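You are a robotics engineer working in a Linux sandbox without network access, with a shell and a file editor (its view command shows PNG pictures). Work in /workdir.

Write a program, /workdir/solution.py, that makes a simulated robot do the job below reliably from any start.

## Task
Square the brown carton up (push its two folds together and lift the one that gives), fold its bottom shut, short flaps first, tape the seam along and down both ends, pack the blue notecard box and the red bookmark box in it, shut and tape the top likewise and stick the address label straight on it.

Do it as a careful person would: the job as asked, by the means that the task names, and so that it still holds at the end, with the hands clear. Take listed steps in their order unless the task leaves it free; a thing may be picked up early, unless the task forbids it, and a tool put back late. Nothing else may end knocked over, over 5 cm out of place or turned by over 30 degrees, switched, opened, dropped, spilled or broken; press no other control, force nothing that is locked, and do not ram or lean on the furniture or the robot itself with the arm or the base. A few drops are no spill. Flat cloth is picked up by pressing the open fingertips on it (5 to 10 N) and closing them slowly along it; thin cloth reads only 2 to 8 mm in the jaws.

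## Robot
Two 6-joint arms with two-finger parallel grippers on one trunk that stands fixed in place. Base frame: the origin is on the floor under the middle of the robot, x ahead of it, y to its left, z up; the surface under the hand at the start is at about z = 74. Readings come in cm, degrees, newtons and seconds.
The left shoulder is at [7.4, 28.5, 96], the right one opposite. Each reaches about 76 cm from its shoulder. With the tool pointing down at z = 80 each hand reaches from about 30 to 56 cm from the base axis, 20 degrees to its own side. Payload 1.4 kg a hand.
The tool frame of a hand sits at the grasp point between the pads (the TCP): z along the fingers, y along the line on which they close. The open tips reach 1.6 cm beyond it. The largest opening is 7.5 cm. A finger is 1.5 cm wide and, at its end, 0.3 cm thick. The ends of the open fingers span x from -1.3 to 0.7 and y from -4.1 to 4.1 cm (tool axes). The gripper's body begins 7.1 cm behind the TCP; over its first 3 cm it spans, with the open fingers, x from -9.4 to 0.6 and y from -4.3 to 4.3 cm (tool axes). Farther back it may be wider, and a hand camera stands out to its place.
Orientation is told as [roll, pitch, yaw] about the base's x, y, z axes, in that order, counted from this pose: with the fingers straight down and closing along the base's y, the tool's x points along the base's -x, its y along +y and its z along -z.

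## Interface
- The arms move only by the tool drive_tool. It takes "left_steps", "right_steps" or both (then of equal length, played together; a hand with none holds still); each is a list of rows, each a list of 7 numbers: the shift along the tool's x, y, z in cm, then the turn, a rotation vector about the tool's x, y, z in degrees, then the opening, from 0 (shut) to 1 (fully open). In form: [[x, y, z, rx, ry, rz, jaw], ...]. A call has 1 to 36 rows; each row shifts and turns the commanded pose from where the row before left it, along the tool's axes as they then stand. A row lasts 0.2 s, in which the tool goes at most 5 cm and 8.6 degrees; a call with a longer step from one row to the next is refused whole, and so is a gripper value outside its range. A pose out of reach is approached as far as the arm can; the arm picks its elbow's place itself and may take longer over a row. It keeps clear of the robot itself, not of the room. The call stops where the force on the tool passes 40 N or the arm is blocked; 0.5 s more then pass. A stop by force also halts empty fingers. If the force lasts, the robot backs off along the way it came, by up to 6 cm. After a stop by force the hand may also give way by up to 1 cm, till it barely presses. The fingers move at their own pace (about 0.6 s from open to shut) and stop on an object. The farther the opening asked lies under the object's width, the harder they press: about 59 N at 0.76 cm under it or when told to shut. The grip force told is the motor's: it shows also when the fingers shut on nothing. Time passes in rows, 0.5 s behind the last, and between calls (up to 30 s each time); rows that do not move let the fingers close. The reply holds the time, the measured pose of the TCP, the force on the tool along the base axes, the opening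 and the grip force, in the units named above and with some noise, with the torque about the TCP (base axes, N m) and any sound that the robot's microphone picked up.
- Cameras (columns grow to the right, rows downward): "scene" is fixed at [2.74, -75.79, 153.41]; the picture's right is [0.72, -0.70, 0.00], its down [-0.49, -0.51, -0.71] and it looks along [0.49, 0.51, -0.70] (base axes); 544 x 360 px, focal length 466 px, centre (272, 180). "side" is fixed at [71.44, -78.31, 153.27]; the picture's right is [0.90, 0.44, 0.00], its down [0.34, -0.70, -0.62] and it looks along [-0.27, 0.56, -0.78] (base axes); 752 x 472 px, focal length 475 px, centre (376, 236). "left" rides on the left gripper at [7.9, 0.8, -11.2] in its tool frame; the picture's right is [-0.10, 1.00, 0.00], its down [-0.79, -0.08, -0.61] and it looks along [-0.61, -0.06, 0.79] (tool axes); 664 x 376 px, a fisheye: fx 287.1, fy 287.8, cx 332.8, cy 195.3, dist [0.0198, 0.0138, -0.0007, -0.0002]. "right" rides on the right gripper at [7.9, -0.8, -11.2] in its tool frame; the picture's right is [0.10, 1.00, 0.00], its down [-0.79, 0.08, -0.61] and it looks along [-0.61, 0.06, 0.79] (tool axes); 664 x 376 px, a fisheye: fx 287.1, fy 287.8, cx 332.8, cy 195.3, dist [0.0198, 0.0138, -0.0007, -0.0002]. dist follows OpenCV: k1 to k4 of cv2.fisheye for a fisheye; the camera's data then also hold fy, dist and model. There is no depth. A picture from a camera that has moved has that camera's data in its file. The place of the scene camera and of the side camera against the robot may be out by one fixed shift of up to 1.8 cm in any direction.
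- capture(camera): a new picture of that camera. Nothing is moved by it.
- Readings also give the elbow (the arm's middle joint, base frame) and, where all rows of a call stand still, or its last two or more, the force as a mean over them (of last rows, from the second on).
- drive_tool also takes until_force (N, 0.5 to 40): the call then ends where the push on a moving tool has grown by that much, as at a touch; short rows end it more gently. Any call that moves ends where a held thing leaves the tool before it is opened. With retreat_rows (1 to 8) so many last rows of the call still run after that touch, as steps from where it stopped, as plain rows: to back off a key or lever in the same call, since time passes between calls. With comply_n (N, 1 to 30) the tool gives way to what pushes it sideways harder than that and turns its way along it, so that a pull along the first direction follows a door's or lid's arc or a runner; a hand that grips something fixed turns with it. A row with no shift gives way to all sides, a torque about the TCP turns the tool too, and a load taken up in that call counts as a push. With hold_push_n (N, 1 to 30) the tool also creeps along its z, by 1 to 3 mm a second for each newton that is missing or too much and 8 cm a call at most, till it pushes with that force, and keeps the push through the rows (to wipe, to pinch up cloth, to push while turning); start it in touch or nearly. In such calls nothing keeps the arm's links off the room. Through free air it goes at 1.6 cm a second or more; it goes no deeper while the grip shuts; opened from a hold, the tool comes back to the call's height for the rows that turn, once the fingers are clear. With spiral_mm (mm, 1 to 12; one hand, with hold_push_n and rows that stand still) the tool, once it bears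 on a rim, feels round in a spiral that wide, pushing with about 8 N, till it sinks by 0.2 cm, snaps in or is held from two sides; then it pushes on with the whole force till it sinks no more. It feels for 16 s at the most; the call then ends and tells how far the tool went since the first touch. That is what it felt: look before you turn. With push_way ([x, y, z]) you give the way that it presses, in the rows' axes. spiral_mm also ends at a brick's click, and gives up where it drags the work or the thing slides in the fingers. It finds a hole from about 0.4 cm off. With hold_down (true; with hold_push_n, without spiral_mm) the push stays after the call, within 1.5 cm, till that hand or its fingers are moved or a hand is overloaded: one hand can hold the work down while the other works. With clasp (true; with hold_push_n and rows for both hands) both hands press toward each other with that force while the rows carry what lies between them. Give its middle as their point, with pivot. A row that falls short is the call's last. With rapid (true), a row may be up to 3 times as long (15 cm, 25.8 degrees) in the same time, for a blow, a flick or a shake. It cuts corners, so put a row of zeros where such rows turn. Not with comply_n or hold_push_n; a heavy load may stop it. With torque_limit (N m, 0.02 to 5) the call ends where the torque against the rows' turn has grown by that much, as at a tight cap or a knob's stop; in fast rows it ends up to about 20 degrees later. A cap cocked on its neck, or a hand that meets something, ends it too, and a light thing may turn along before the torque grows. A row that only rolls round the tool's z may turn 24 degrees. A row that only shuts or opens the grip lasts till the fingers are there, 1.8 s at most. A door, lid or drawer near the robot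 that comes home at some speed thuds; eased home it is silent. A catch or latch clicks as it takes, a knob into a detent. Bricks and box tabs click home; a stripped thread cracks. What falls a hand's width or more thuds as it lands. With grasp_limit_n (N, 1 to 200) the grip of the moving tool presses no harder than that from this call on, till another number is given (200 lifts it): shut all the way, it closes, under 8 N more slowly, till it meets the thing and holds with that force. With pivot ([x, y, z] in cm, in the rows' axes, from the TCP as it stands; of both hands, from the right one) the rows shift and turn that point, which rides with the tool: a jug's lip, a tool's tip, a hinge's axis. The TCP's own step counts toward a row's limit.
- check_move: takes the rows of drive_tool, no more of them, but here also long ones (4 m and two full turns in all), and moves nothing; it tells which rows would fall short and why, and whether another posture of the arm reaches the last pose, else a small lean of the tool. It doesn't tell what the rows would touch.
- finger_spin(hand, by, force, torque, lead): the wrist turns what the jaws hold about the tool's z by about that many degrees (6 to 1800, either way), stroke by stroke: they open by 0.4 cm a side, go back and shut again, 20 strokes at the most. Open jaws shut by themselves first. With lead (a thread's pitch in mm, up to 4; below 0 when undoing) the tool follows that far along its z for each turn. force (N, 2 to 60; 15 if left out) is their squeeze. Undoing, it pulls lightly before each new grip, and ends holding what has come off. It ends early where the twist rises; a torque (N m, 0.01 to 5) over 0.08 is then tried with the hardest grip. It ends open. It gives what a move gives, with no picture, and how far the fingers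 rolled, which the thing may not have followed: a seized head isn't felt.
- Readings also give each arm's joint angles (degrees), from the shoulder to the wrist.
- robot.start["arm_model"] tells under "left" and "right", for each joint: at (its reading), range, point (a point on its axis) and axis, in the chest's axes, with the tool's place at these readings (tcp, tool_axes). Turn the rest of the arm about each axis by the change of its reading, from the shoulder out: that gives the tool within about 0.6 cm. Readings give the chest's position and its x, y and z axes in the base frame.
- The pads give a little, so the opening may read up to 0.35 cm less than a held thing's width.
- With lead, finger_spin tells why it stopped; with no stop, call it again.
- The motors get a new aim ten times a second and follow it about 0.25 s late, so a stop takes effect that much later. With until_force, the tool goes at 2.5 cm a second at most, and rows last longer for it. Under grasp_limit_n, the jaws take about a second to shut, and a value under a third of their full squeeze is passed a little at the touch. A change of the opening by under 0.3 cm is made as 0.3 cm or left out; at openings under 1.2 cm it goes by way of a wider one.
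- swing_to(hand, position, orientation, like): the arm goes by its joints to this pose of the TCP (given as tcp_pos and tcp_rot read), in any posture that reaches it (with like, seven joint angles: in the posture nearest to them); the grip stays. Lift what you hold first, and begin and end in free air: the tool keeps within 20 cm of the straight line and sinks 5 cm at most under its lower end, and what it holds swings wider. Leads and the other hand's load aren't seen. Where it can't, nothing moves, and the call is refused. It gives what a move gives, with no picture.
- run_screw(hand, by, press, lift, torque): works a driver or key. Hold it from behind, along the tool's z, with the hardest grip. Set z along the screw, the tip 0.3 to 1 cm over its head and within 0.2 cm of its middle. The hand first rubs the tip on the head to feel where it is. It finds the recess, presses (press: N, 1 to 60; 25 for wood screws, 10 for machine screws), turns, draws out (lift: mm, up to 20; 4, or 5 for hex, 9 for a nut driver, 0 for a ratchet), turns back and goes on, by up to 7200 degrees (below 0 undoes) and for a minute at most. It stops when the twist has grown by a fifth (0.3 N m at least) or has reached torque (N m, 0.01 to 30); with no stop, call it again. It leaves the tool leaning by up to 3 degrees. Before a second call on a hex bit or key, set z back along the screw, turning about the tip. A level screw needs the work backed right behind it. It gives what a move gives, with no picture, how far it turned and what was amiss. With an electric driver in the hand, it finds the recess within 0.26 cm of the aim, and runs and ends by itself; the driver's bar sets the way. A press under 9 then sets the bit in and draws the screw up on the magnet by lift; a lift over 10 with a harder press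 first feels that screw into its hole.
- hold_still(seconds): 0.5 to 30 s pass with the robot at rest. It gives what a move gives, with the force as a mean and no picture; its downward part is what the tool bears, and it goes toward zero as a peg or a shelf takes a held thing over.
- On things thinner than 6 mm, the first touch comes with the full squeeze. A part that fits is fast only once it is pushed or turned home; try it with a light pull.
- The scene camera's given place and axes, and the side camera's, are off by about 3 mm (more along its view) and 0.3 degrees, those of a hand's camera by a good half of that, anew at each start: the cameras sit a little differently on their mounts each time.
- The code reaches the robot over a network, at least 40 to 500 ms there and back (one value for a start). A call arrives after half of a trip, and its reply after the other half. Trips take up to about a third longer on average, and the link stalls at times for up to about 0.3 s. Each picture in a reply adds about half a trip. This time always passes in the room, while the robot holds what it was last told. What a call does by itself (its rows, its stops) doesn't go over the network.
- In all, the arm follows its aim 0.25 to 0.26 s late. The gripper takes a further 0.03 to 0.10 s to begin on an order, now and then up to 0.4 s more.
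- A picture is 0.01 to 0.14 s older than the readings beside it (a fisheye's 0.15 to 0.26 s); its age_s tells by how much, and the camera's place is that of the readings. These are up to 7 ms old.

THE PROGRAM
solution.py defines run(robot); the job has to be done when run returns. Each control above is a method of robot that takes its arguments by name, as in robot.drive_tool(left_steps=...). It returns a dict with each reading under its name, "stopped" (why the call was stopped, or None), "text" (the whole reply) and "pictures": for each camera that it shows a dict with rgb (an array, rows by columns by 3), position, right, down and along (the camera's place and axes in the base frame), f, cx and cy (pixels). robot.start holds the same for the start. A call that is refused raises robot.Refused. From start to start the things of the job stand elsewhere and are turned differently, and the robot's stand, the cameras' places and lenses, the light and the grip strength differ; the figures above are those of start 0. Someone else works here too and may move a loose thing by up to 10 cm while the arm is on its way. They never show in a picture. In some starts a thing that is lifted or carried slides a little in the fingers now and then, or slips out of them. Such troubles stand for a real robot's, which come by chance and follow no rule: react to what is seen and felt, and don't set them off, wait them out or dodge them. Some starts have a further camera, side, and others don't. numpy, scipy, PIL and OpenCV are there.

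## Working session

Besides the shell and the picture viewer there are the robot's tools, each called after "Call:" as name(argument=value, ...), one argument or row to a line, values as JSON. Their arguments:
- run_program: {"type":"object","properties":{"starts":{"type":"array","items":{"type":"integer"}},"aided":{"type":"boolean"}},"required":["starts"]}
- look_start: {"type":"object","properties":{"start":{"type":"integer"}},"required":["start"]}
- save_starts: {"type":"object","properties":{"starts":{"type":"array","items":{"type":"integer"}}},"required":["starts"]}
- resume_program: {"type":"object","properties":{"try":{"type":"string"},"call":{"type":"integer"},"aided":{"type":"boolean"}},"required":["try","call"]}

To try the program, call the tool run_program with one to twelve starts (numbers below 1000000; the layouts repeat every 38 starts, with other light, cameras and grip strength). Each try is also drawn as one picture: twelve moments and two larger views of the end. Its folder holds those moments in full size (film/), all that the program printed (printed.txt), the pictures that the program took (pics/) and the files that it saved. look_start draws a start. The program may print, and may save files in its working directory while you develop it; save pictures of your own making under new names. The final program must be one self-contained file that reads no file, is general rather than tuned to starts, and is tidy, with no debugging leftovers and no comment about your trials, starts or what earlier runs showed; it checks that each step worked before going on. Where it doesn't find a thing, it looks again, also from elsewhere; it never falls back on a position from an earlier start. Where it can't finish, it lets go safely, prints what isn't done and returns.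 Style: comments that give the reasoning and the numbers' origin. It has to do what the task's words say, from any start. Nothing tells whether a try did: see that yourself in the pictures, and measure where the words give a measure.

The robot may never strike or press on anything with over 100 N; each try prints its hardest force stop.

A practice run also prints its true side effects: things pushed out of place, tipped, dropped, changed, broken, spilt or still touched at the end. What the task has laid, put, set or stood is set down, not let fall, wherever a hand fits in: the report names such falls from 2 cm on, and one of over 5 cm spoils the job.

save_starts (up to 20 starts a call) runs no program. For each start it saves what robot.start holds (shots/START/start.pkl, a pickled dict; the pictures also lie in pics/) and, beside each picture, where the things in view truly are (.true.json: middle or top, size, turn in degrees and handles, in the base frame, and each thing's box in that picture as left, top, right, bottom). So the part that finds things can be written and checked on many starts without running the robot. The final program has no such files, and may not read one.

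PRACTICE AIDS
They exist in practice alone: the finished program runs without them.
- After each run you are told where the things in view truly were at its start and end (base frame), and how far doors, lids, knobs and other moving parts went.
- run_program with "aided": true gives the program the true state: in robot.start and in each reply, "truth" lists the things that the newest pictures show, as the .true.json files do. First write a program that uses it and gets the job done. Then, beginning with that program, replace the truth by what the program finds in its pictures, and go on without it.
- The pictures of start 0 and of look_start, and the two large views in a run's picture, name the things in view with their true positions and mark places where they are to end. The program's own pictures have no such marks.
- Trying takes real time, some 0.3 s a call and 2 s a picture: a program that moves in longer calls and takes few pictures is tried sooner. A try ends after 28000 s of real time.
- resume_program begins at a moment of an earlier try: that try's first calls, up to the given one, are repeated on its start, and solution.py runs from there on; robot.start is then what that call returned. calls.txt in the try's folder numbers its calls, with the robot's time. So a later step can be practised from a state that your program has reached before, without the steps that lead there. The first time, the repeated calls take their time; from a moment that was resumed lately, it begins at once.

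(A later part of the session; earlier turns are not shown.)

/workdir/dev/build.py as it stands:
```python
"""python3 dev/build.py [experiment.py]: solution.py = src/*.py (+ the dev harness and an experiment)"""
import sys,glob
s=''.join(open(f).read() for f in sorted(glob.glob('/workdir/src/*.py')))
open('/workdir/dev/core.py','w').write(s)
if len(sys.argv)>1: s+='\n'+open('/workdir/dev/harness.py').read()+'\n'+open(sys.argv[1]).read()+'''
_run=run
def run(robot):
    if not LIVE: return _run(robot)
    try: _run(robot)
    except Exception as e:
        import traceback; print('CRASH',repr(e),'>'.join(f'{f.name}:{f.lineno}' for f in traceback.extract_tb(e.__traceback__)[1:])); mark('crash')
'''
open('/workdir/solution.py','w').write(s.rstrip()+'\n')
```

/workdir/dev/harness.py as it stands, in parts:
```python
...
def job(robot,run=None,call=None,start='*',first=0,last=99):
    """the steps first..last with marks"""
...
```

Call:
run_program(
  starts=[100,101,102,103,104,105,106,107,108,109],
)

```text
start 100: the program ran to its end; ended at 1344 s after 685 calls; force stops 0; side effects: none; picture: runs/103_start100/film.png
truly, at the start (base frame, cm): brown carton middle [52.9, -19.2, 74.2], turned -117.0 degrees; blue notecard box middle [45.2, 3.4, 75.6], turned -96.0 degrees; brown carton inside top [49.1, -17.2, 81.6], turned -117.0 degrees; red bookmark box middle [50.1, 14.2, 75.3], turned -59.0 degrees; address label middle [63.3, 8.1, 81.5], turned -117.0 degrees; brown carton back bottom flap middle [38.7, -28.2, 75.1], turned to 0.0 degrees (shut 90.0, open 0.0); brown carton front bottom flap middle [45.3, -15.3, 74.2], turned to 0.0 degrees (shut 90.0, open 0.0); brown carton right bottom flap middle [37.5, -31.2, 74.4], turned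 to -0.0 degrees (shut 90.0, open 0.0); brown carton left bottom flap middle [47.2, -12.5, 74.8], turned to 0.0 degrees (shut 90.0, open 0.0); brown carton back wall middle [46.3, -32.0, 75.1], turned to 178.0 degrees (shut 90.0, open 0.0); brown carton right wall middle [44.8, -35.0, 74.4], turned to 2.0 degrees (shut 90.0, open 0.0); brown carton left wall middle [54.4, -16.3, 74.8], turned to 2.0 degrees (shut 90.0, open 0.0); brown carton back top flap middle [53.8, -35.9, 75.1], turned to 0.0 degrees (shut 90.0, open 0.0); brown carton right top flap middle [52.0, -38.7, 74.4], turned to -0.0 degrees (shut 90.0, open 0.0); brown carton front top flap middle [60.4, -23.0, 74.2], turned to 0.0 degrees (shut 90.0, open 0.0); brown carton left top flap middle [61.6, -20.0, 74.8], turned to 0.0 degrees (shut 90.0, open 0.0)
truly, at the end (base frame, cm): brown carton middle [52.6, -11.3, 79.0], turned -50.0 degrees; address label middle [44.4, -18.6, 84.0], turned -141.0 degrees; brown carton back wall middle [41.5, -21.2, 79.0], turned to 91.7 degrees (shut 90.0, open 0.0); brown carton back top flap middle [44.3, -18.8, 83.8], turned to 90.3 degrees (shut 90.0, open 0.0); brown carton left top flap middle [42.6, -10.8, 83.4], turned to 90.0 degrees (shut 90.0, open 0.0); brown carton right top flap middle [51.5, -21.6, 83.4], turned to 90.0 degrees (shut 90.0, open 0.0); brown carton left wall middle [40.1, -8.1, 79.0], turned to 88.3 degrees (shut 90.0, open 0.0); brown carton front top flap middle [49.7, -13.6, 83.8], turned to 90.3 degrees (shut 90.0, open 0.0); brown carton right wall middle [53.9, -24.4, 79.0], turned to 88.3 degrees (shut 90.0, open 0.0)
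truly, parts that move: brown carton back bottom flap turns from 90 (shut) to 0 (open) degrees: 0 at the start, -13.4 to 90.3 on the way, 90 at the end; brown carton front bottom flap turns from 90 (shut) to 0 (open) degrees: 0 at the start, -1.1 to 90.3 on the way, 90 at the end; brown carton right bottom flap turns from 90 (shut) to 0 (open) degrees: -0 at the start, -1.5 to 146.7 on the way, 89.7 at the end; brown carton left bottom flap turns from 90 (shut) to 0 (open) degrees: 0 at the start, -18.8 to 142.4 on the way, 89.7 at the end; brown carton back wall turns from 90 (shut) to 0 (open) degrees: 178 at the start, 78.1 to 178 on the way, 91.7 at the end; brown carton right wall turns from 90 (shut) to 0 (open) degrees: 2 at the start, 2 to 101.9 on the way, 88.3 at the end; brown carton left wall turns from 90 (shut) to 0 (open) degrees: 2 at the start, 2 to 101.9 on the way, 88.3 at the end; brown carton back top flap turns from 90 (shut) to 0 (open) degrees: 0 at the start, -0.4 to 90.3 on the way, 90.3 at the end
Trying again: stopped in row 5 (left hand): the held thing left the tool; the commanded pose is now the measured one

start 101: the program ran to its end; ended at 612 s after 330 calls; force stops 0; side effects: none; picture: runs/103_start101/film.png
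truly, at the start (base frame, cm): brown carton middle [51.7, -23.9, 74.2], turned -73.0 degrees; blue notecard box middle [42.7, -3.3, 75.6], turned 128.0 degrees; brown carton inside top [47.7, -25.1, 81.6], turned -73.0 degrees; red bookmark box middle [42.5, 15.9, 75.3], turned 171.0 degrees; address label middle [56.7, 7.4, 81.5], turned -66.0 degrees; brown carton left bottom flap middle [43.0, -23.1, 74.8], turned to 0.0 degrees (shut 90.0, open 0.0); brown carton front bottom flap middle [43.6, -26.4, 74.2], turned to 0.0 degrees (shut 90.0, open 0.0); brown carton left wall middle [50.8, -20.8, 74.8], turned to 2.0 degrees (shut 90.0, open 0.0); brown carton back bottom flap middle [47.7, -40.3, 75.1], turned to 0.0 degrees (shut 90.0, open 0.0); brown carton back wall middle [55.9, -37.8, 75.1], turned to 178.0 degrees (shut 90.0, open 0.0); brown carton left top flap middle [58.6, -18.5, 74.8], turned to 0.0 degrees (shut 90.0, open 0.0); brown carton front top flap middle [59.9, -21.5, 74.2], turned to 0.0 degrees (shut 90.0, open 0.0); teal stream sample card middle [55.1, 63.2, 75.7], turned -89.0 degrees; brown carton back top flap middle [64.0, -35.4, 75.1], turned to 0.0 degrees (shut 90.0, open 0.0); pink blossom sample card middle [55.1, 71.0, 75.7], turned -90.0 degrees
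truly, at the end (base frame, cm): brown carton middle [40.4, -20.0, 86.1], turned -41.0 degrees; blue notecard box middle [51.5, 22.2, 75.6], turned 173.0 degrees; brown carton inside top [45.3, -14.4, 90.4], turned -41.0 degrees; red bookmark box middle [42.4, 18.8, 75.3], turned 171.0 degrees; address label middle [56.7, 7.4, 81.5], turned -66.0 degrees; brown carton front bottom flap middle [40.4, -20.0, 94.7], turned to -0.4 degrees (shut 90.0, open 0.0); brown carton front top flap middle [40.4, -20.0, 77.6], turned to 0.5 degrees (shut 90.0, open 0.0); brown carton left bottom flap middle [39.6, -9.5, 92.9], turned to 50.1 degrees (shut 90.0, open 0.0); brown carton left wall middle [37.5, -7.5, 86.1], turned to 87.9 degrees (shut 90.0, open 0.0); brown carton right bottom flap middle [53.5, -21.7, 94.3], turned to 0.8 degrees (shut 90.0, open 0.0); brown carton left top flap middle [37.5, -7.5, 78.0], turned to -0.0 degrees (shut 90.0, open 0.0); red tape gun middle [48.8, -57.5, 76.9], turned 28.0 degrees; brown carton right wall middle [53.5, -21.7, 86.1], turned to 87.9 degrees (shut 90.0, open 0.0)
truly, parts that move: brown carton left bottom flap turns from 90 (shut) to 0 (open) degrees: 0 at the start, -18.5 to 87.3 on the way, 50.1 at the end; brown carton front bottom flap turns from 90 (shut) to 0 (open) degrees: 0 at the start, -0.4 to 0.1 on the way, -0.4 at the end; brown carton left wall turns from 90 (shut) to 0 (open) degrees: 2 at the start, 2 to 102.5 on the way, 87.9 at the end; brown carton back bottom flap turns from 90 (shut) to 0 (open) degrees: 0 at the start, -15.7 to 0.5 on the way, -4.1 at the end; brown carton back wall turns from 90 (shut) to 0 (open) degrees: 178 at the start, 77.5 to 178 on the way, 92.1 at the end; brown carton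 left top flap turns from 90 (shut) to 0 (open) degrees: 0 at the start, 0 to 0 on the way, -0 at the end; brown carton front top flap turns from 90 (shut) to 0 (open) degrees: 0 at the start, 0 to 1.5 on the way, 0.5 at the end; brown carton back top flap turns from 90 (shut) to 0 (open) degrees: 0 at the start, 0 to 3.1 on the way, 0.4 at the end
Trying again: the red bookmark box has been moved
Looking again: a short flap does not go in
Trying again: the short flaps have not gone in
Looking again: there is no room to hold the carton
Trying again: the short flaps have not gone in
Looking again: there is no room to hold the carton
Trying again: the short flaps have not gone in
Looking again: there is no room to hold the carton
Trying again: the short flaps have not gone in
Looking again: there is no room to hold the carton
Stopped: the short flaps have not gone in. Not done: folding the bottom's short flaps, folding the bottom's long flaps, taping the bottom, tipping the carton over, standing it upright, packing the blue notecard box, packing the red bookmark box, folding the top's short flaps, folding the top's long flaps, taping the top, sticking the label on, pressing the label down, putting the tape gun back, checking the label.

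start 102: the program ran to its end; ended at 1325 s after 630 calls; force stops 0; side effects: none; picture: runs/103_start102/film.png
truly, at the start (base frame, cm): brown carton middle [48.3, -15.7, 74.2], turned -94.0 degrees; blue notecard box middle [32.1, -2.0, 75.6], turned 36.0 degrees; brown carton inside top [44.1, -15.4, 81.6], turned -94.0 degrees; red bookmark box middle [40.2, 14.5, 75.3], turned -97.0 degrees; address label middle [53.7, 8.6, 81.5], turned -75.0 degrees; brown carton left bottom flap middle [40.4, -11.9, 74.8], turned to 0.0 degrees (shut 90.0, open 0.0); brown carton front bottom flap middle [39.8, -15.1, 74.2], turned to 0.0 degrees (shut 90.0, open 0.0); label feeder middle [57.1, 9.5, 77.7], turned -75.0 degrees; brown carton back bottom flap middle [38.8, -29.5, 75.1], turned to 0.0 degrees (shut 90.0, open 0.0); brown carton left wall middle [48.5, -12.4, 74.8], turned to 2.0 degrees (shut 90.0, open 0.0); brown carton right bottom flap middle [38.9, -32.8, 74.4], turned to -0.0 degrees (shut 90.0, open 0.0); brown carton back wall middle [47.3, -30.1, 75.1], turned to 178.0 degrees (shut 90.0, open 0.0); brown carton right wall middle [47.0, -33.4, 74.4], turned to 2.0 degrees (shut 90.0, open 0.0); brown carton left top flap middle [56.6, -13.0, 74.8], turned to 0.0 degrees (shut 90.0, open 0.0); brown carton front top flap middle [56.8, -16.3, 74.2], turned to 0.0 degrees (shut 90.0, open 0.0); brown carton back top flap middle [55.8, -30.7, 75.1], turned to 0.0 degrees (shut 90.0, open 0.0)
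truly, at the end (base frame, cm): brown carton middle [48.6, -12.8, 79.0], turned -49.0 degrees; address label middle [40.2, -20.1, 84.0], turned -140.0 degrees; brown carton back wall middle [37.6, -22.8, 79.0], turned to 91.5 degrees (shut 90.0, open 0.0); brown carton back top flap middle [40.4, -20.4, 83.8], turned to 90.3 degrees (shut 90.0, open 0.0); brown carton left top flap middle [38.5, -12.5, 83.4], turned to 90.0 degrees (shut 90.0, open 0.0); brown carton right top flap middle [47.6, -23.2, 83.4], turned to 90.0 degrees (shut 90.0, open 0.0); brown carton back bottom flap middle [40.4, -20.4, 74.2], turned to 90.0 degrees (shut 90.0, open 0.0); red tape gun middle [44.7, -52.8, 76.9], turned 10.0 degrees; brown carton left wall middle [36.0, -9.8, 79.0], turned to 88.5 degrees (shut 90.0, open 0.0); brown carton front top flap middle [45.8, -15.2, 83.8], turned to 90.2 degrees (shut 90.0, open 0.0); brown carton right wall middle [50.0, -25.9, 79.0], turned to 88.5 degrees (shut 90.0, open 0.0)
truly, parts that move: brown carton left bottom flap turns from 90 (shut) to 0 (open) degrees: 0 at the start, -18.3 to 145.2 on the way, 89.7 at the end; brown carton front bottom flap turns from 90 (shut) to 0 (open) degrees: 0 at the start, -1.1 to 90.3 on the way, 90 at the end; brown carton back bottom flap turns from 90 (shut) to 0 (open) degrees: 0 at the start, -28.8 to 90.3 on the way, 90 at the end; brown carton left wall turns from 90 (shut) to 0 (open) degrees: 2 at the start, 2 to 101.4 on the way, 88.5 at the end; brown carton right bottom flap turns from 90 (shut) to 0 (open) degrees: -0 at the start, -0.1 to 145.2 on the way, 89.7 at the end; brown carton back wall turns from 90 (shut) to 0 (open) degrees: 178 at the start, 78.6 to 178 on the way,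 91.5 at the end; brown carton right wall turns from 90 (shut) to 0 (open) degrees: 2 at the start, 2 to 101.4 on the way, 88.5 at the end; brown carton left top flap turns from 90 (shut) to 0 (open) degrees: 0 at the start, -19.1 to 142.7 on the way, 90 at the end

start 103: the program ran to its end; ended at 1531 s after 732 calls; force stops 0; side effects: none; picture: runs/103_start103/film.png
truly, at the start (base frame, cm): brown carton middle [41.6, -19.8, 74.2], turned -90.0 degrees; blue notecard box middle [30.9, -3.9, 75.6], turned 110.0 degrees; brown carton inside top [37.4, -19.8, 81.6], turned -90.0 degrees; red bookmark box middle [41.9, 10.7, 75.3], turned 179.0 degrees; address label middle [51.7, 4.0, 81.5], turned -90.0 degrees; brown carton front bottom flap middle [33.1, -19.8, 74.2], turned to 0.0 degrees (shut 90.0, open 0.0); brown carton left bottom flap middle [33.5, -16.5, 74.8], turned to 0.0 degrees (shut 90.0, open 0.0); brown carton back bottom flap middle [33.1, -34.2, 75.1], turned to 0.0 degrees (shut 90.0, open 0.0); brown carton left wall middle [41.6, -16.5, 74.8], turned to 2.0 degrees (shut 90.0, open 0.0); brown carton back wall middle [41.6, -34.2, 75.1], turned to 178.0 degrees (shut 90.0, open 0.0); brown carton left top flap middle [49.7, -16.5, 74.8], turned to 0.0 degrees (shut 90.0, open 0.0); brown carton front top flap middle [50.1, -19.8, 74.2], turned to 0.0 degrees (shut 90.0, open 0.0); brown carton back top flap middle [50.1, -34.2, 75.1], turned to 0.0 degrees (shut 90.0, open 0.0); teal stream sample card middle [45.1, 63.2, 75.7], turned -89.0 degrees; pink blossom sample card middle [45.1, 71.0, 75.7], turned -90.0 degrees; label feeder middle [55.2, 4.0, 77.7], turned -90.0 degrees
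truly, at the end (base frame, cm): brown carton middle [49.4, -17.6, 79.0], turned -56.0 degrees; address label middle [40.3, -23.8, 84.0], turned -145.0 degrees; brown carton back wall middle [37.3, -26.4, 79.0], turned to 91.7 degrees (shut 90.0, open 0.0); brown carton back top flap middle [40.4, -24.3, 83.8], turned to 90.3 degrees (shut 90.0, open 0.0); brown carton left top flap middle [39.5, -16.2, 83.4], turned to 89.9 degrees (shut 90.0, open 0.0); brown carton right top flap middle [47.2, -27.8, 83.4], turned to 89.9 degrees (shut 90.0, open 0.0); brown carton left wall middle [37.3, -13.2, 79.0], turned to 88.3 degrees (shut 90.0, open 0.0); brown carton front top flap middle [46.3, -19.7, 83.8], turned to 90.2 degrees (shut 90.0, open 0.0); brown carton right wall middle [49.4, -30.8, 79.0], turned to 88.3 degrees (shut 90.0, open 0.0); red tape gun middle [44.3, -57.8, 76.9], turned 9.0 degrees; teal stream sample card middle [45.1, 63.2, 75.7], turned -89.0 degrees
truly, parts that move: brown carton front bottom flap turns from 90 (shut) to 0 (open) degrees: 0 at the start, -0.7 to 90.3 on the way, 90 at the end; brown carton left bottom flap turns from 90 (shut) to 0 (open) degrees: 0 at the start, -29.3 to 141.9 on the way, 89.7 at the end; brown carton back bottom flap turns from 90 (shut) to 0 (open) degrees: 0 at the start, -26.7 to 90.3 on the way, 90 at the end; brown carton left wall turns from 90 (shut) to 0 (open) degrees: 2 at the start, 2 to 102 on the way, 88.3 at the end; brown carton back wall turns from 90 (shut) to 0 (open) degrees: 178 at the start, 78 to 178 on the way, 91.7 at the end; brown carton left top flap turns from 90 (shut) to 0 (open) degrees: 0 at the start, -18.8 to 144.5 on the way, 89.9 at the end; brown carton front top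 flap turns from 90 (shut) to 0 (open) degrees: 0 at the start, -15.2 to 90.4 on the way, 90.2 at the end; brown carton back top flap turns from 90 (shut) to 0 (open) degrees: 0 at the start, -1.2 to 90.3 on the way, 90.3 at the end
Trying again: stopped in row 6 (right hand): the held thing left the tool; the commanded pose is now the measured one

start 104: the program ran to its end; ended at 1403 s after 705 calls; force stops 0; side effects: none; picture: runs/103_start104/film.png
truly, at the start (base frame, cm): brown carton middle [41.6, -24.8, 74.2], turned -90.0 degrees; blue notecard box middle [37.0, -6.1, 75.6], turned 62.0 degrees; brown carton inside top [37.4, -24.8, 81.6], turned -90.0 degrees; red bookmark box middle [31.9, 11.7, 75.3], turned -59.0 degrees; address label middle [51.7, -1.0, 81.5], turned -90.0 degrees; brown carton front bottom flap middle [33.1, -24.8, 74.2], turned to 0.0 degrees (shut 90.0, open 0.0); brown carton left bottom flap middle [33.5, -21.5, 74.8], turned to 0.0 degrees (shut 90.0, open 0.0); brown carton back bottom flap middle [33.1, -39.2, 75.1], turned to 0.0 degrees (shut 90.0, open 0.0); brown carton left wall middle [41.6, -21.5, 74.8], turned to 2.0 degrees (shut 90.0, open 0.0); brown carton right bottom flap middle [33.5, -42.5, 74.4], turned to -0.0 degrees (shut 90.0, open 0.0); brown carton back wall middle [41.6, -39.2, 75.1], turned to 178.0 degrees (shut 90.0, open 0.0); brown carton right wall middle [41.6, -42.5, 74.4], turned to 2.0 degrees (shut 90.0, open 0.0); brown carton left top flap middle [49.7, -21.5, 74.8], turned to 0.0 degrees (shut 90.0, open 0.0); label feeder middle [55.2, -1.0, 77.7], turned -90.0 degrees; brown carton front top flap middle [50.1, -24.8, 74.2], turned to 0.0 degrees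 (shut 90.0, open 0.0); brown carton back top flap middle [50.1, -39.2, 75.1], turned to 0.0 degrees (shut 90.0, open 0.0)
truly, at the end (base frame, cm): brown carton middle [47.7, -9.1, 79.0], turned -46.0 degrees; address label middle [39.5, -17.0, 84.0], turned -135.0 degrees; brown carton back wall middle [37.3, -19.7, 79.0], turned to 91.6 degrees (shut 90.0, open 0.0); brown carton back top flap middle [39.9, -17.1, 83.8], turned to 90.2 degrees (shut 90.0, open 0.0); brown carton left top flap middle [37.7, -9.3, 83.4], turned to 89.9 degrees (shut 90.0, open 0.0); brown carton right top flap middle [47.3, -19.5, 83.4], turned to 89.9 degrees (shut 90.0, open 0.0); brown carton back bottom flap middle [39.9, -17.1, 74.2], turned to 90.0 degrees (shut 90.0, open 0.0); teal stream sample card middle [45.1, 58.2, 75.7], turned -89.0 degrees; brown carton left wall middle [35.0, -6.7, 79.0], turned to 88.4 degrees (shut 90.0, open 0.0); brown carton right wall middle [49.9, -22.1, 79.0], turned to 88.4 degrees (shut 90.0, open 0.0); brown carton front top flap middle [45.0, -11.6, 83.8], turned to 90.3 degrees (shut 90.0, open 0.0); red tape gun middle [44.4, -62.8, 76.9], turned 10.0 degrees; pink blossom sample card middle [45.1, 66.0, 75.7], turned -90.0 degrees
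truly, parts that move: brown carton front bottom flap turns from 90 (shut) to 0 (open) degrees: 0 at the start, -0.3 to 90.3 on the way, 90 at the end; brown carton left bottom flap turns from 90 (shut) to 0 (open) degrees: 0 at the start, -18.7 to 146.2 on the way, 89.7 at the end; brown carton back bottom flap turns from 90 (shut) to 0 (open) degrees: 0 at the start, -15 to 90.3 on the way, 90 at the end; brown carton left wall turns from 90 (shut) to 0 (open) degrees: 2 at the start, 2 to 101.2 on the way, 88.4 at the end; brown carton right bottom flap turns from 90 (shut) to 0 (open) degrees: -0 at the start, -1.2 to 144.9 on the way, 89.7 at the end; brown carton back wall turns from 90 (shut) to 0 (open) degrees: 178 at the start, 78.8 to 178 on the way, 91.6 at the end; brown carton right wall turns from 90 (shut) to 0 (open) degrees: 2 at the start, 2 to 101.2 on the way, 88.4 at the end; brown carton left top flap turns from 90 (shut) to 0 (open) degrees: 0 at the start, -8.6 to 142.5 on the way, 89.9 at the end
Looking again: the fingers have missed the flap
Trying again: the carton does not stand

start 105: the program ran to its end; ended at 1618 s after 665 calls; force stops 0; side effects: none; picture: runs/103_start105/film.png
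truly, at the start (base frame, cm): brown carton middle [34.0, -19.5, 74.2], turned -90.0 degrees; blue notecard box middle [28.1, 1.2, 75.6], turned -135.0 degrees; brown carton inside top [29.8, -19.6, 81.6], turned -90.0 degrees; red bookmark box middle [32.0, 21.6, 75.3], turned -118.0 degrees; address label middle [51.2, -4.7, 81.5], turned -60.0 degrees; brown carton back wall middle [34.1, -34.0, 75.1], turned to 178.0 degrees (shut 90.0, open 0.0); brown carton back bottom flap middle [25.6, -34.1, 75.1], turned to 0.0 degrees (shut 90.0, open 0.0); brown carton right wall middle [34.1, -37.3, 74.4], turned to 2.0 degrees (shut 90.0, open 0.0); brown carton back top flap middle [42.6, -33.9, 75.1], turned to 0.0 degrees (shut 90.0, open 0.0); brown carton right bottom flap middle [26.0, -37.3, 74.4], turned to -0.0 degrees (shut 90.0, open 0.0); brown carton right top flap middle [42.2, -37.2, 74.4], turned to -0.0 degrees (shut 90.0, open 0.0); brown carton left wall middle [34.0, -16.3, 74.8], turned to 2.0 degrees (shut 90.0, open 0.0); brown carton front bottom flap middle [25.5, -19.6, 74.2], turned to 0.0 degrees (shut 90.0, open 0.0); brown carton front top flap middle [42.5, -19.5, 74.2], turned to 0.0 degrees (shut 90.0, open 0.0); brown carton left bottom flap middle [25.9, -16.3, 74.8], turned to 0.0 degrees (shut 90.0, open 0.0); brown carton left top flap middle [42.1, -16.2, 74.8], turned to 0.0 degrees (shut 90.0, open 0.0)
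truly, at the end (base frame, cm): brown carton middle [48.5, -19.0, 79.0], turned -59.0 degrees; address label middle [39.2, -24.6, 84.0], turned -149.0 degrees; brown carton back wall middle [35.9, -26.9, 79.0], turned to 91.6 degrees (shut 90.0, open 0.0); brown carton back top flap middle [39.0, -25.0, 83.8], turned to 90.2 degrees (shut 90.0, open 0.0); brown carton right top flap middle [45.7, -29.0, 83.4], turned to 89.9 degrees (shut 90.0, open 0.0); brown carton left top flap middle [38.7, -16.9, 83.4], turned to 89.9 degrees (shut 90.0, open 0.0); brown carton back bottom flap middle [39.0, -25.0, 74.2], turned to 90.0 degrees (shut 90.0, open 0.0); red tape gun middle [39.6, -57.9, 76.9], turned 10.0 degrees; brown carton right wall middle [47.6, -32.1, 79.0], turned to 88.4 degrees (shut 90.0, open 0.0); brown carton front top flap middle [45.3, -20.9, 83.8], turned to 90.2 degrees (shut 90.0, open 0.0); brown carton left wall middle [36.7, -13.7, 79.0], turned to 88.4 degrees (shut 90.0, open 0.0); teal stream sample card middle [40.1, 63.2, 75.7], turned -89.0 degrees
truly, parts that move: brown carton back wall turns from 90 (shut) to 0 (open) degrees: 178 at the start, 78.8 to 178 on the way, 91.6 at the end; brown carton back bottom flap turns from 90 (shut) to 0 (open) degrees: 0 at the start, -23.7 to 90.3 on the way, 90 at the end; brown carton right wall turns from 90 (shut) to 0 (open) degrees: 2 at the start, 2 to 101.2 on the way, 88.4 at the end; brown carton back top flap turns from 90 (shut) to 0 (open) degrees: 0 at the start, -0.4 to 90.4 on the way, 90.2 at the end; brown carton right bottom flap turns from 90 (shut) to 0 (open) degrees: -0 at the start, -0.7 to 144.9 on the way, 89.7 at the end; brown carton right top flap turns from 90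 (shut) to 0 (open) degrees: -0 at the start, -1.1 to 143.2 on the way, 89.9 at the end; brown carton left wall turns from 90 (shut) to 0 (open) degrees: 2 at the start, 2 to 101.2 on the way, 88.4 at the end; brown carton front bottom flap turns from 90 (shut) to 0 (open) degrees: 0 at the start, -0.3 to 90.3 on the way, 90 at the end

start 106: the program ran to its end; ended at 1400 s after 648 calls; force stops 0; side effects: none; picture: runs/103_start106/film.png
truly, at the start (base frame, cm): brown carton middle [47.2, -9.2, 74.2], turned -75.0 degrees; blue notecard box middle [57.8, 29.2, 75.6], turned 112.0 degrees; brown carton inside top [43.1, -10.3, 81.6], turned -75.0 degrees; red bookmark box middle [40.8, 15.4, 75.3], turned -58.0 degrees; address label middle [60.8, 10.5, 81.5], turned -53.0 degrees; brown carton left bottom flap middle [38.5, -8.1, 74.8], turned to 0.0 degrees (shut 90.0, open 0.0); brown carton front bottom flap middle [39.0, -11.4, 74.2], turned to 0.0 degrees (shut 90.0, open 0.0); brown carton back bottom flap middle [42.6, -25.4, 75.1], turned to 0.0 degrees (shut 90.0, open 0.0); brown carton left wall middle [46.4, -6.1, 74.8], turned to 2.0 degrees (shut 90.0, open 0.0); brown carton back wall middle [50.9, -23.2, 75.1], turned to 178.0 degrees (shut 90.0, open 0.0); brown carton left top flap middle [54.2, -4.0, 74.8], turned to 0.0 degrees (shut 90.0, open 0.0); brown carton front top flap middle [55.4, -7.1, 74.2], turned to 0.0 degrees (shut 90.0, open 0.0); brown carton back top flap middle [59.1, -21.1, 75.1], turned to 0.0 degrees (shut 90.0, open 0.0); red tape gun middle [49.5, -42.6, 76.9], turned 10.0 degrees; label feeder middle [63.6, 12.5, 77.7], turned -53.0 degrees
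truly, at the end (base frame, cm): brown carton middle [49.5, -12.9, 79.0], turned -51.0 degrees; address label middle [41.3, -19.9, 84.0], turned -141.0 degrees; brown carton back wall middle [38.3, -22.6, 79.0], turned to 91.6 degrees (shut 90.0, open 0.0); brown carton back top flap middle [41.1, -20.3, 83.8], turned to 90.3 degrees (shut 90.0, open 0.0); brown carton left top flap middle [39.5, -12.3, 83.4], turned to 90.0 degrees (shut 90.0, open 0.0); brown carton right top flap middle [48.3, -23.2, 83.4], turned to 90.0 degrees (shut 90.0, open 0.0); brown carton back bottom flap middle [41.1, -20.3, 74.2], turned to 90.0 degrees (shut 90.0, open 0.0); red tape gun middle [49.2, -42.6, 76.9], turned 10.0 degrees; brown carton left wall middle [37.1, -9.5, 79.0], turned to 88.4 degrees (shut 90.0, open 0.0); brown carton right wall middle [50.7, -26.0, 79.0], turned to 88.4 degrees (shut 90.0, open 0.0); brown carton front top flap middle [46.7, -15.2, 83.8], turned to 90.2 degrees (shut 90.0, open 0.0)
truly, parts that move: brown carton left bottom flap turns from 90 (shut) to 0 (open) degrees: 0 at the start, -17.6 to 142.3 on the way, 89.7 at the end; brown carton front bottom flap turns from 90 (shut) to 0 (open) degrees: 0 at the start, -1.1 to 90.3 on the way, 90 at the end; brown carton back bottom flap turns from 90 (shut) to 0 (open) degrees: 0 at the start, -14.3 to 90.3 on the way, 90 at the end; brown carton left wall turns from 90 (shut) to 0 (open) degrees: 2 at the start, 2 to 103.1 on the way, 88.4 at the end; brown carton back wall turns from 90 (shut) to 0 (open) degrees: 178 at the start, 76.9 to 178 on the way, 91.6 at the end; brown carton left top flap turns from 90 (shut) to 0 (open) degrees: 0 at the start, -17.8 to 143.3 on the way, 90 at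 the end; brown carton front top flap turns from 90 (shut) to 0 (open) degrees: 0 at the start, -13.9 to 90.3 on the way, 90.2 at the end; brown carton back top flap turns from 90 (shut) to 0 (open) degrees: 0 at the start, -1.1 to 90.4 on the way, 90.3 at the end

start 107: the program ran to its end; ended at 1663 s after 869 calls; force stops 0; side effects: none; picture: runs/103_start107/film.png
truly, at the start (base frame, cm): brown carton middle [44.6, -18.2, 74.2], turned -70.0 degrees; blue notecard box middle [56.3, 5.1, 75.6], turned 132.0 degrees; brown carton inside top [40.7, -19.6, 81.6], turned -70.0 degrees; red bookmark box middle [47.9, 22.4, 75.3], turned -119.0 degrees; address label middle [67.5, 1.8, 81.5], turned -74.0 degrees; brown carton left bottom flap middle [35.9, -17.8, 74.8], turned to 0.0 degrees (shut 90.0, open 0.0); brown carton front bottom flap middle [36.6, -21.0, 74.2], turned to 0.0 degrees (shut 90.0, open 0.0); brown carton left wall middle [43.5, -15.1, 74.8], turned to 2.0 degrees (shut 90.0, open 0.0); brown carton back bottom flap middle [41.5, -34.7, 75.1], turned to 0.0 degrees (shut 90.0, open 0.0); brown carton left top flap middle [51.2, -12.3, 74.8], turned to 0.0 degrees (shut 90.0, open 0.0); brown carton right bottom flap middle [43.0, -37.6, 74.4], turned to -0.0 degrees (shut 90.0, open 0.0); brown carton front top flap middle [52.6, -15.3, 74.2], turned to 0.0 degrees (shut 90.0, open 0.0); brown carton back wall middle [49.5, -31.8, 75.1], turned to 178.0 degrees (shut 90.0, open 0.0); brown carton right wall middle [50.6, -34.9, 74.4], turned to 2.0 degrees (shut 90.0, open 0.0); brown carton back top flap middle [57.5, -28.9, 75.1], turned to 0.0 degrees (shut 90.0, open 0.0); brown carton right top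 flap middle [58.3, -32.1, 74.4], turned to -0.0 degrees (shut 90.0, open 0.0)
truly, at the end (base frame, cm): brown carton middle [52.4, -10.6, 79.0], turned -49.0 degrees; address label middle [44.1, -17.9, 84.0], turned -139.0 degrees; brown carton back wall middle [41.4, -20.6, 79.0], turned to 91.5 degrees (shut 90.0, open 0.0); brown carton back top flap middle [44.2, -18.2, 83.8], turned to 90.3 degrees (shut 90.0, open 0.0); brown carton left top flap middle [42.4, -10.3, 83.4], turned to 89.9 degrees (shut 90.0, open 0.0); brown carton back bottom flap middle [44.2, -18.2, 74.2], turned to 90.0 degrees (shut 90.0, open 0.0); brown carton right top flap middle [51.5, -20.9, 83.4], turned to 89.9 degrees (shut 90.0, open 0.0); brown carton left wall middle [39.9, -7.5, 79.0], turned to 88.5 degrees (shut 90.0, open 0.0)
truly, parts that move: brown carton left bottom flap turns from 90 (shut) to 0 (open) degrees: 0 at the start, -18.5 to 141.5 on the way, 89.7 at the end; brown carton front bottom flap turns from 90 (shut) to 0 (open) degrees: 0 at the start, -1.2 to 90.3 on the way, 90 at the end; brown carton left wall turns from 90 (shut) to 0 (open) degrees: 2 at the start, 2 to 101.7 on the way, 88.5 at the end; brown carton back bottom flap turns from 90 (shut) to 0 (open) degrees: 0 at the start, -13.2 to 90.3 on the way, 90 at the end; brown carton left top flap turns from 90 (shut) to 0 (open) degrees: 0 at the start, -18.3 to 139 on the way, 89.9 at the end; brown carton right bottom flap turns from 90 (shut) to 0 (open) degrees: -0 at the start, -0.7 to 146.7 on the way, 89.7 at the end; brown carton front top flap turns from 90 (shut) to 0 (open) degrees: 0 at the start, -14.4 to 90.3 on the way, 90.2 at the end; brown carton back wall turns from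 90 (shut) to 0 (open) degrees: 178 at the start, 78.3 to 178 on the way, 91.5 at the end
Trying again: stopped in row 7 (right hand): the held thing left the tool; the commanded pose is now the measured one
Trying again: stopped in row 7 (right hand): the held thing left the tool; the commanded pose is now the measured one
Trying again: the tape gun has been moved

start 108: the program ran to its end; ended at 1489 s after 763 calls; force stops 0; side effects: none; picture: runs/103_start108/film.png
truly, at the start (base frame, cm): brown carton middle [45.9, -22.7, 74.2], turned -74.0 degrees; blue notecard box middle [42.7, 4.0, 75.6], turned -77.0 degrees; brown carton inside top [41.9, -23.9, 81.6], turned -74.0 degrees; red bookmark box middle [47.7, 20.8, 75.3], turned -60.0 degrees; address label middle [53.1, -1.1, 81.5], turned -94.0 degrees; brown carton left bottom flap middle [37.2, -21.8, 74.8], turned to 0.0 degrees (shut 90.0, open 0.0); brown carton front bottom flap middle [37.7, -25.0, 74.2], turned to 0.0 degrees (shut 90.0, open 0.0); brown carton left wall middle [45.1, -19.6, 74.8], turned to 2.0 degrees (shut 90.0, open 0.0); brown carton back bottom flap middle [41.6, -39.0, 75.1], turned to 0.0 degrees (shut 90.0, open 0.0); brown carton right bottom flap middle [42.9, -42.0, 74.4], turned to -0.0 degrees (shut 90.0, open 0.0); brown carton back wall middle [49.8, -36.7, 75.1], turned to 178.0 degrees (shut 90.0, open 0.0); brown carton left top flap middle [52.9, -17.4, 74.8], turned to 0.0 degrees (shut 90.0, open 0.0); brown carton front top flap middle [54.1, -20.5, 74.2], turned to 0.0 degrees (shut 90.0, open 0.0); brown carton back top flap middle [58.0, -34.4, 75.1], turned to 0.0 degrees (shut 90.0, open 0.0); teal stream sample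 card middle [55.1, 63.2, 75.7], turned -89.0 degrees; label feeder middle [56.6, -1.3, 77.7], turned -94.0 degrees
truly, at the end (base frame, cm): brown carton middle [51.5, -11.6, 79.0], turned -49.0 degrees; address label middle [44.7, -19.3, 84.0], turned -133.0 degrees; brown carton back wall middle [40.6, -21.7, 79.0], turned to 91.5 degrees (shut 90.0, open 0.0); brown carton back top flap middle [43.4, -19.3, 83.8], turned to 90.3 degrees (shut 90.0, open 0.0); brown carton left top flap middle [41.5, -11.4, 83.4], turned to 89.9 degrees (shut 90.0, open 0.0); brown carton back bottom flap middle [43.4, -19.3, 74.2], turned to 90.0 degrees (shut 90.0, open 0.0); brown carton right top flap middle [50.6, -22.0, 83.4], turned to 89.9 degrees (shut 90.0, open 0.0); brown carton left wall middle [39.0, -8.7, 79.0], turned to 88.5 degrees (shut 90.0, open 0.0); brown carton front top flap middle [48.8, -14.1, 83.8], turned to 90.2 degrees (shut 90.0, open 0.0); brown carton right wall middle [53.1, -24.7, 79.0], turned to 88.5 degrees (shut 90.0, open 0.0)
truly, parts that move: brown carton left bottom flap turns from 90 (shut) to 0 (open) degrees: 0 at the start, -28.7 to 143.4 on the way, 89.7 at the end; brown carton front bottom flap turns from 90 (shut) to 0 (open) degrees: 0 at the start, -2.4 to 90.3 on the way, 90 at the end; brown carton left wall turns from 90 (shut) to 0 (open) degrees: 2 at the start, 2 to 106.3 on the way, 88.5 at the end; brown carton back bottom flap turns from 90 (shut) to 0 (open) degrees: 0 at the start, -12 to 90.3 on the way, 90 at the end; brown carton right bottom flap turns from 90 (shut) to 0 (open) degrees: -0 at the start, -1.2 to 145.7 on the way, 89.7 at the end; brown carton back wall turns from 90 (shut) to 0 (open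) degrees: 178 at the start, 73.7 to 178 on the way, 91.5 at the end; brown carton left top flap turns from 90 (shut) to 0 (open) degrees: 0 at the start, -18.4 to 142.6 on the way, 89.9 at the end; brown carton front top flap turns from 90 (shut) to 0 (open) degrees: 0 at the start, -14.7 to 90.4 on the way, 90.2 at the end
Trying again: the label is not seen to lie straight on the carton
Trying again: the label is not seen to lie straight on the carton
Trying again: the label is not seen to lie straight on the carton
Trying again: the label is not seen to lie straight on the carton
Stopped: the label is not seen to lie straight on the carton. Not done: checking the label.

start 109: the program ran to its end; ended at 1406 s after 715 calls; force stops 0; side effects: none; picture: runs/103_start109/film.png
truly, at the start (base frame, cm): brown carton middle [46.6, -14.8, 74.2], turned -90.0 degrees; blue notecard box middle [41.0, 21.1, 75.6], turned 99.0 degrees; brown carton inside top [42.4, -14.8, 81.6], turned -90.0 degrees; red bookmark box middle [41.6, 9.8, 75.3], turned 139.0 degrees; address label middle [56.7, 9.0, 81.5], turned -90.0 degrees; brown carton front bottom flap middle [38.1, -14.8, 74.2], turned to 0.0 degrees (shut 90.0, open 0.0); brown carton left bottom flap middle [38.5, -11.5, 74.8], turned to 0.0 degrees (shut 90.0, open 0.0); brown carton back bottom flap middle [38.1, -29.2, 75.1], turned to 0.0 degrees (shut 90.0, open 0.0); brown carton left wall middle [46.6, -11.5, 74.8], turned to 2.0 degrees (shut 90.0, open 0.0); brown carton right bottom flap middle [38.5, -32.5, 74.4], turned to -0.0 degrees (shut 90.0, open 0.0); brown carton back wall middle [46.6, -29.2, 75.1], turned to 178.0 degrees (shut 90.0, open 0.0); brown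 carton right wall middle [46.6, -32.5, 74.4], turned to 2.0 degrees (shut 90.0, open 0.0); brown carton left top flap middle [54.7, -11.5, 74.8], turned to 0.0 degrees (shut 90.0, open 0.0); brown carton front top flap middle [55.1, -14.8, 74.2], turned to 0.0 degrees (shut 90.0, open 0.0); brown carton back top flap middle [55.1, -29.2, 75.1], turned to 0.0 degrees (shut 90.0, open 0.0); brown carton right top flap middle [54.7, -32.5, 74.4], turned to -0.0 degrees (shut 90.0, open 0.0)
truly, at the end (base frame, cm): brown carton middle [49.6, -12.9, 79.0], turned -50.0 degrees; address label middle [40.8, -19.9, 84.0], turned -140.0 degrees; brown carton back wall middle [38.5, -22.7, 79.0], turned to 91.4 degrees (shut 90.0, open 0.0); brown carton back top flap middle [41.3, -20.3, 83.8], turned to 90.2 degrees (shut 90.0, open 0.0); brown carton left top flap middle [39.6, -12.4, 83.4], turned to 89.9 degrees (shut 90.0, open 0.0); brown carton right top flap middle [48.5, -23.2, 83.4], turned to 89.9 degrees (shut 90.0, open 0.0); brown carton back bottom flap middle [41.3, -20.3, 74.2], turned to 90.0 degrees (shut 90.0, open 0.0); brown carton left wall middle [37.2, -9.6, 79.0], turned to 88.6 degrees (shut 90.0, open 0.0); brown carton right wall middle [50.9, -26.0, 79.0], turned to 88.6 degrees (shut 90.0, open 0.0); red tape gun middle [49.3, -52.8, 76.9], turned 10.0 degrees; brown carton front top flap middle [46.8, -15.3, 83.8], turned to 90.3 degrees (shut 90.0, open 0.0)
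truly, parts that move: brown carton front bottom flap turns from 90 (shut) to 0 (open) degrees: 0 at the start, -0.8 to 90.3 on the way, 90 at the end; brown carton left bottom flap turns from 90 (shut) to 0 (open) degrees: 0 at the start, -18.7 to 142.1 on the way, 89.7 at the end; brown carton back bottom flap turns from 90 (shut) to 0 (open) degrees: 0 at the start, -27.6 to 90.3 on the way, 90 at the end; brown carton left wall turns from 90 (shut) to 0 (open) degrees: 2 at the start, 2 to 99.4 on the way, 88.6 at the end; brown carton right bottom flap turns from 90 (shut) to 0 (open) degrees: -0 at the start, -0.2 to 146.4 on the way, 89.7 at the end; brown carton back wall turns from 90 (shut) to 0 (open) degrees: 178 at the start, 80.6 to 178 on the way, 91.4 at the end; brown carton right wall turns from 90 (shut) to 0 (open) degrees: 2 at the start, 2 to 99.4 on the way, 88.6 at the end; brown carton left top flap turns from 90 (shut) to 0 (open) degrees: 0 at the start, -18.6 to 143 on the way, 89.9 at the end
Trying again: stopped in row 5 (left hand): the held thing left the tool; the commanded pose is now the measured one
Trying again: stopped in row 6 (left hand): the held thing left the tool; the commanded pose is now the measured one
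```

```bash
cd /workdir
ls runs/103_start101 runs/103_start108; ls runs/103_start108/pics | tail -40 | tr '\n' ' '; cat > x/full.py <<'E'
NOSIDE=()
def run(robot): job(robot)
E
python3 dev/build.py x/full.py
```

```text
runs/103_start101:
calls.txt
film
film.png
pics
printed.txt
solution.py

runs/103_start108:
calls.txt
film
film.png
pics
printed.txt
solution.py
750_right.json 750_right.png 752_scene.json 752_scene.png 753_side.json 753_side.png 756_right.json 756_right.png 758_scene.json 758_scene.png 759_side.json 759_side.png 768_left.json 768_left.png 771_right.json 771_right.png 773_scene.json 773_scene.png 774_side.json 774_side.png 777_right.json 777_right.png 779_scene.json 779_scene.png 780_side.json 780_side.png 789_left.json 789_left.png 792_right.json 792_right.png 794_scene.json 794_scene.png 795_side.json 795_side.png 798_right.json 798_right.png 800_scene.json 800_scene.png 801_side.json 801_side.png 
```

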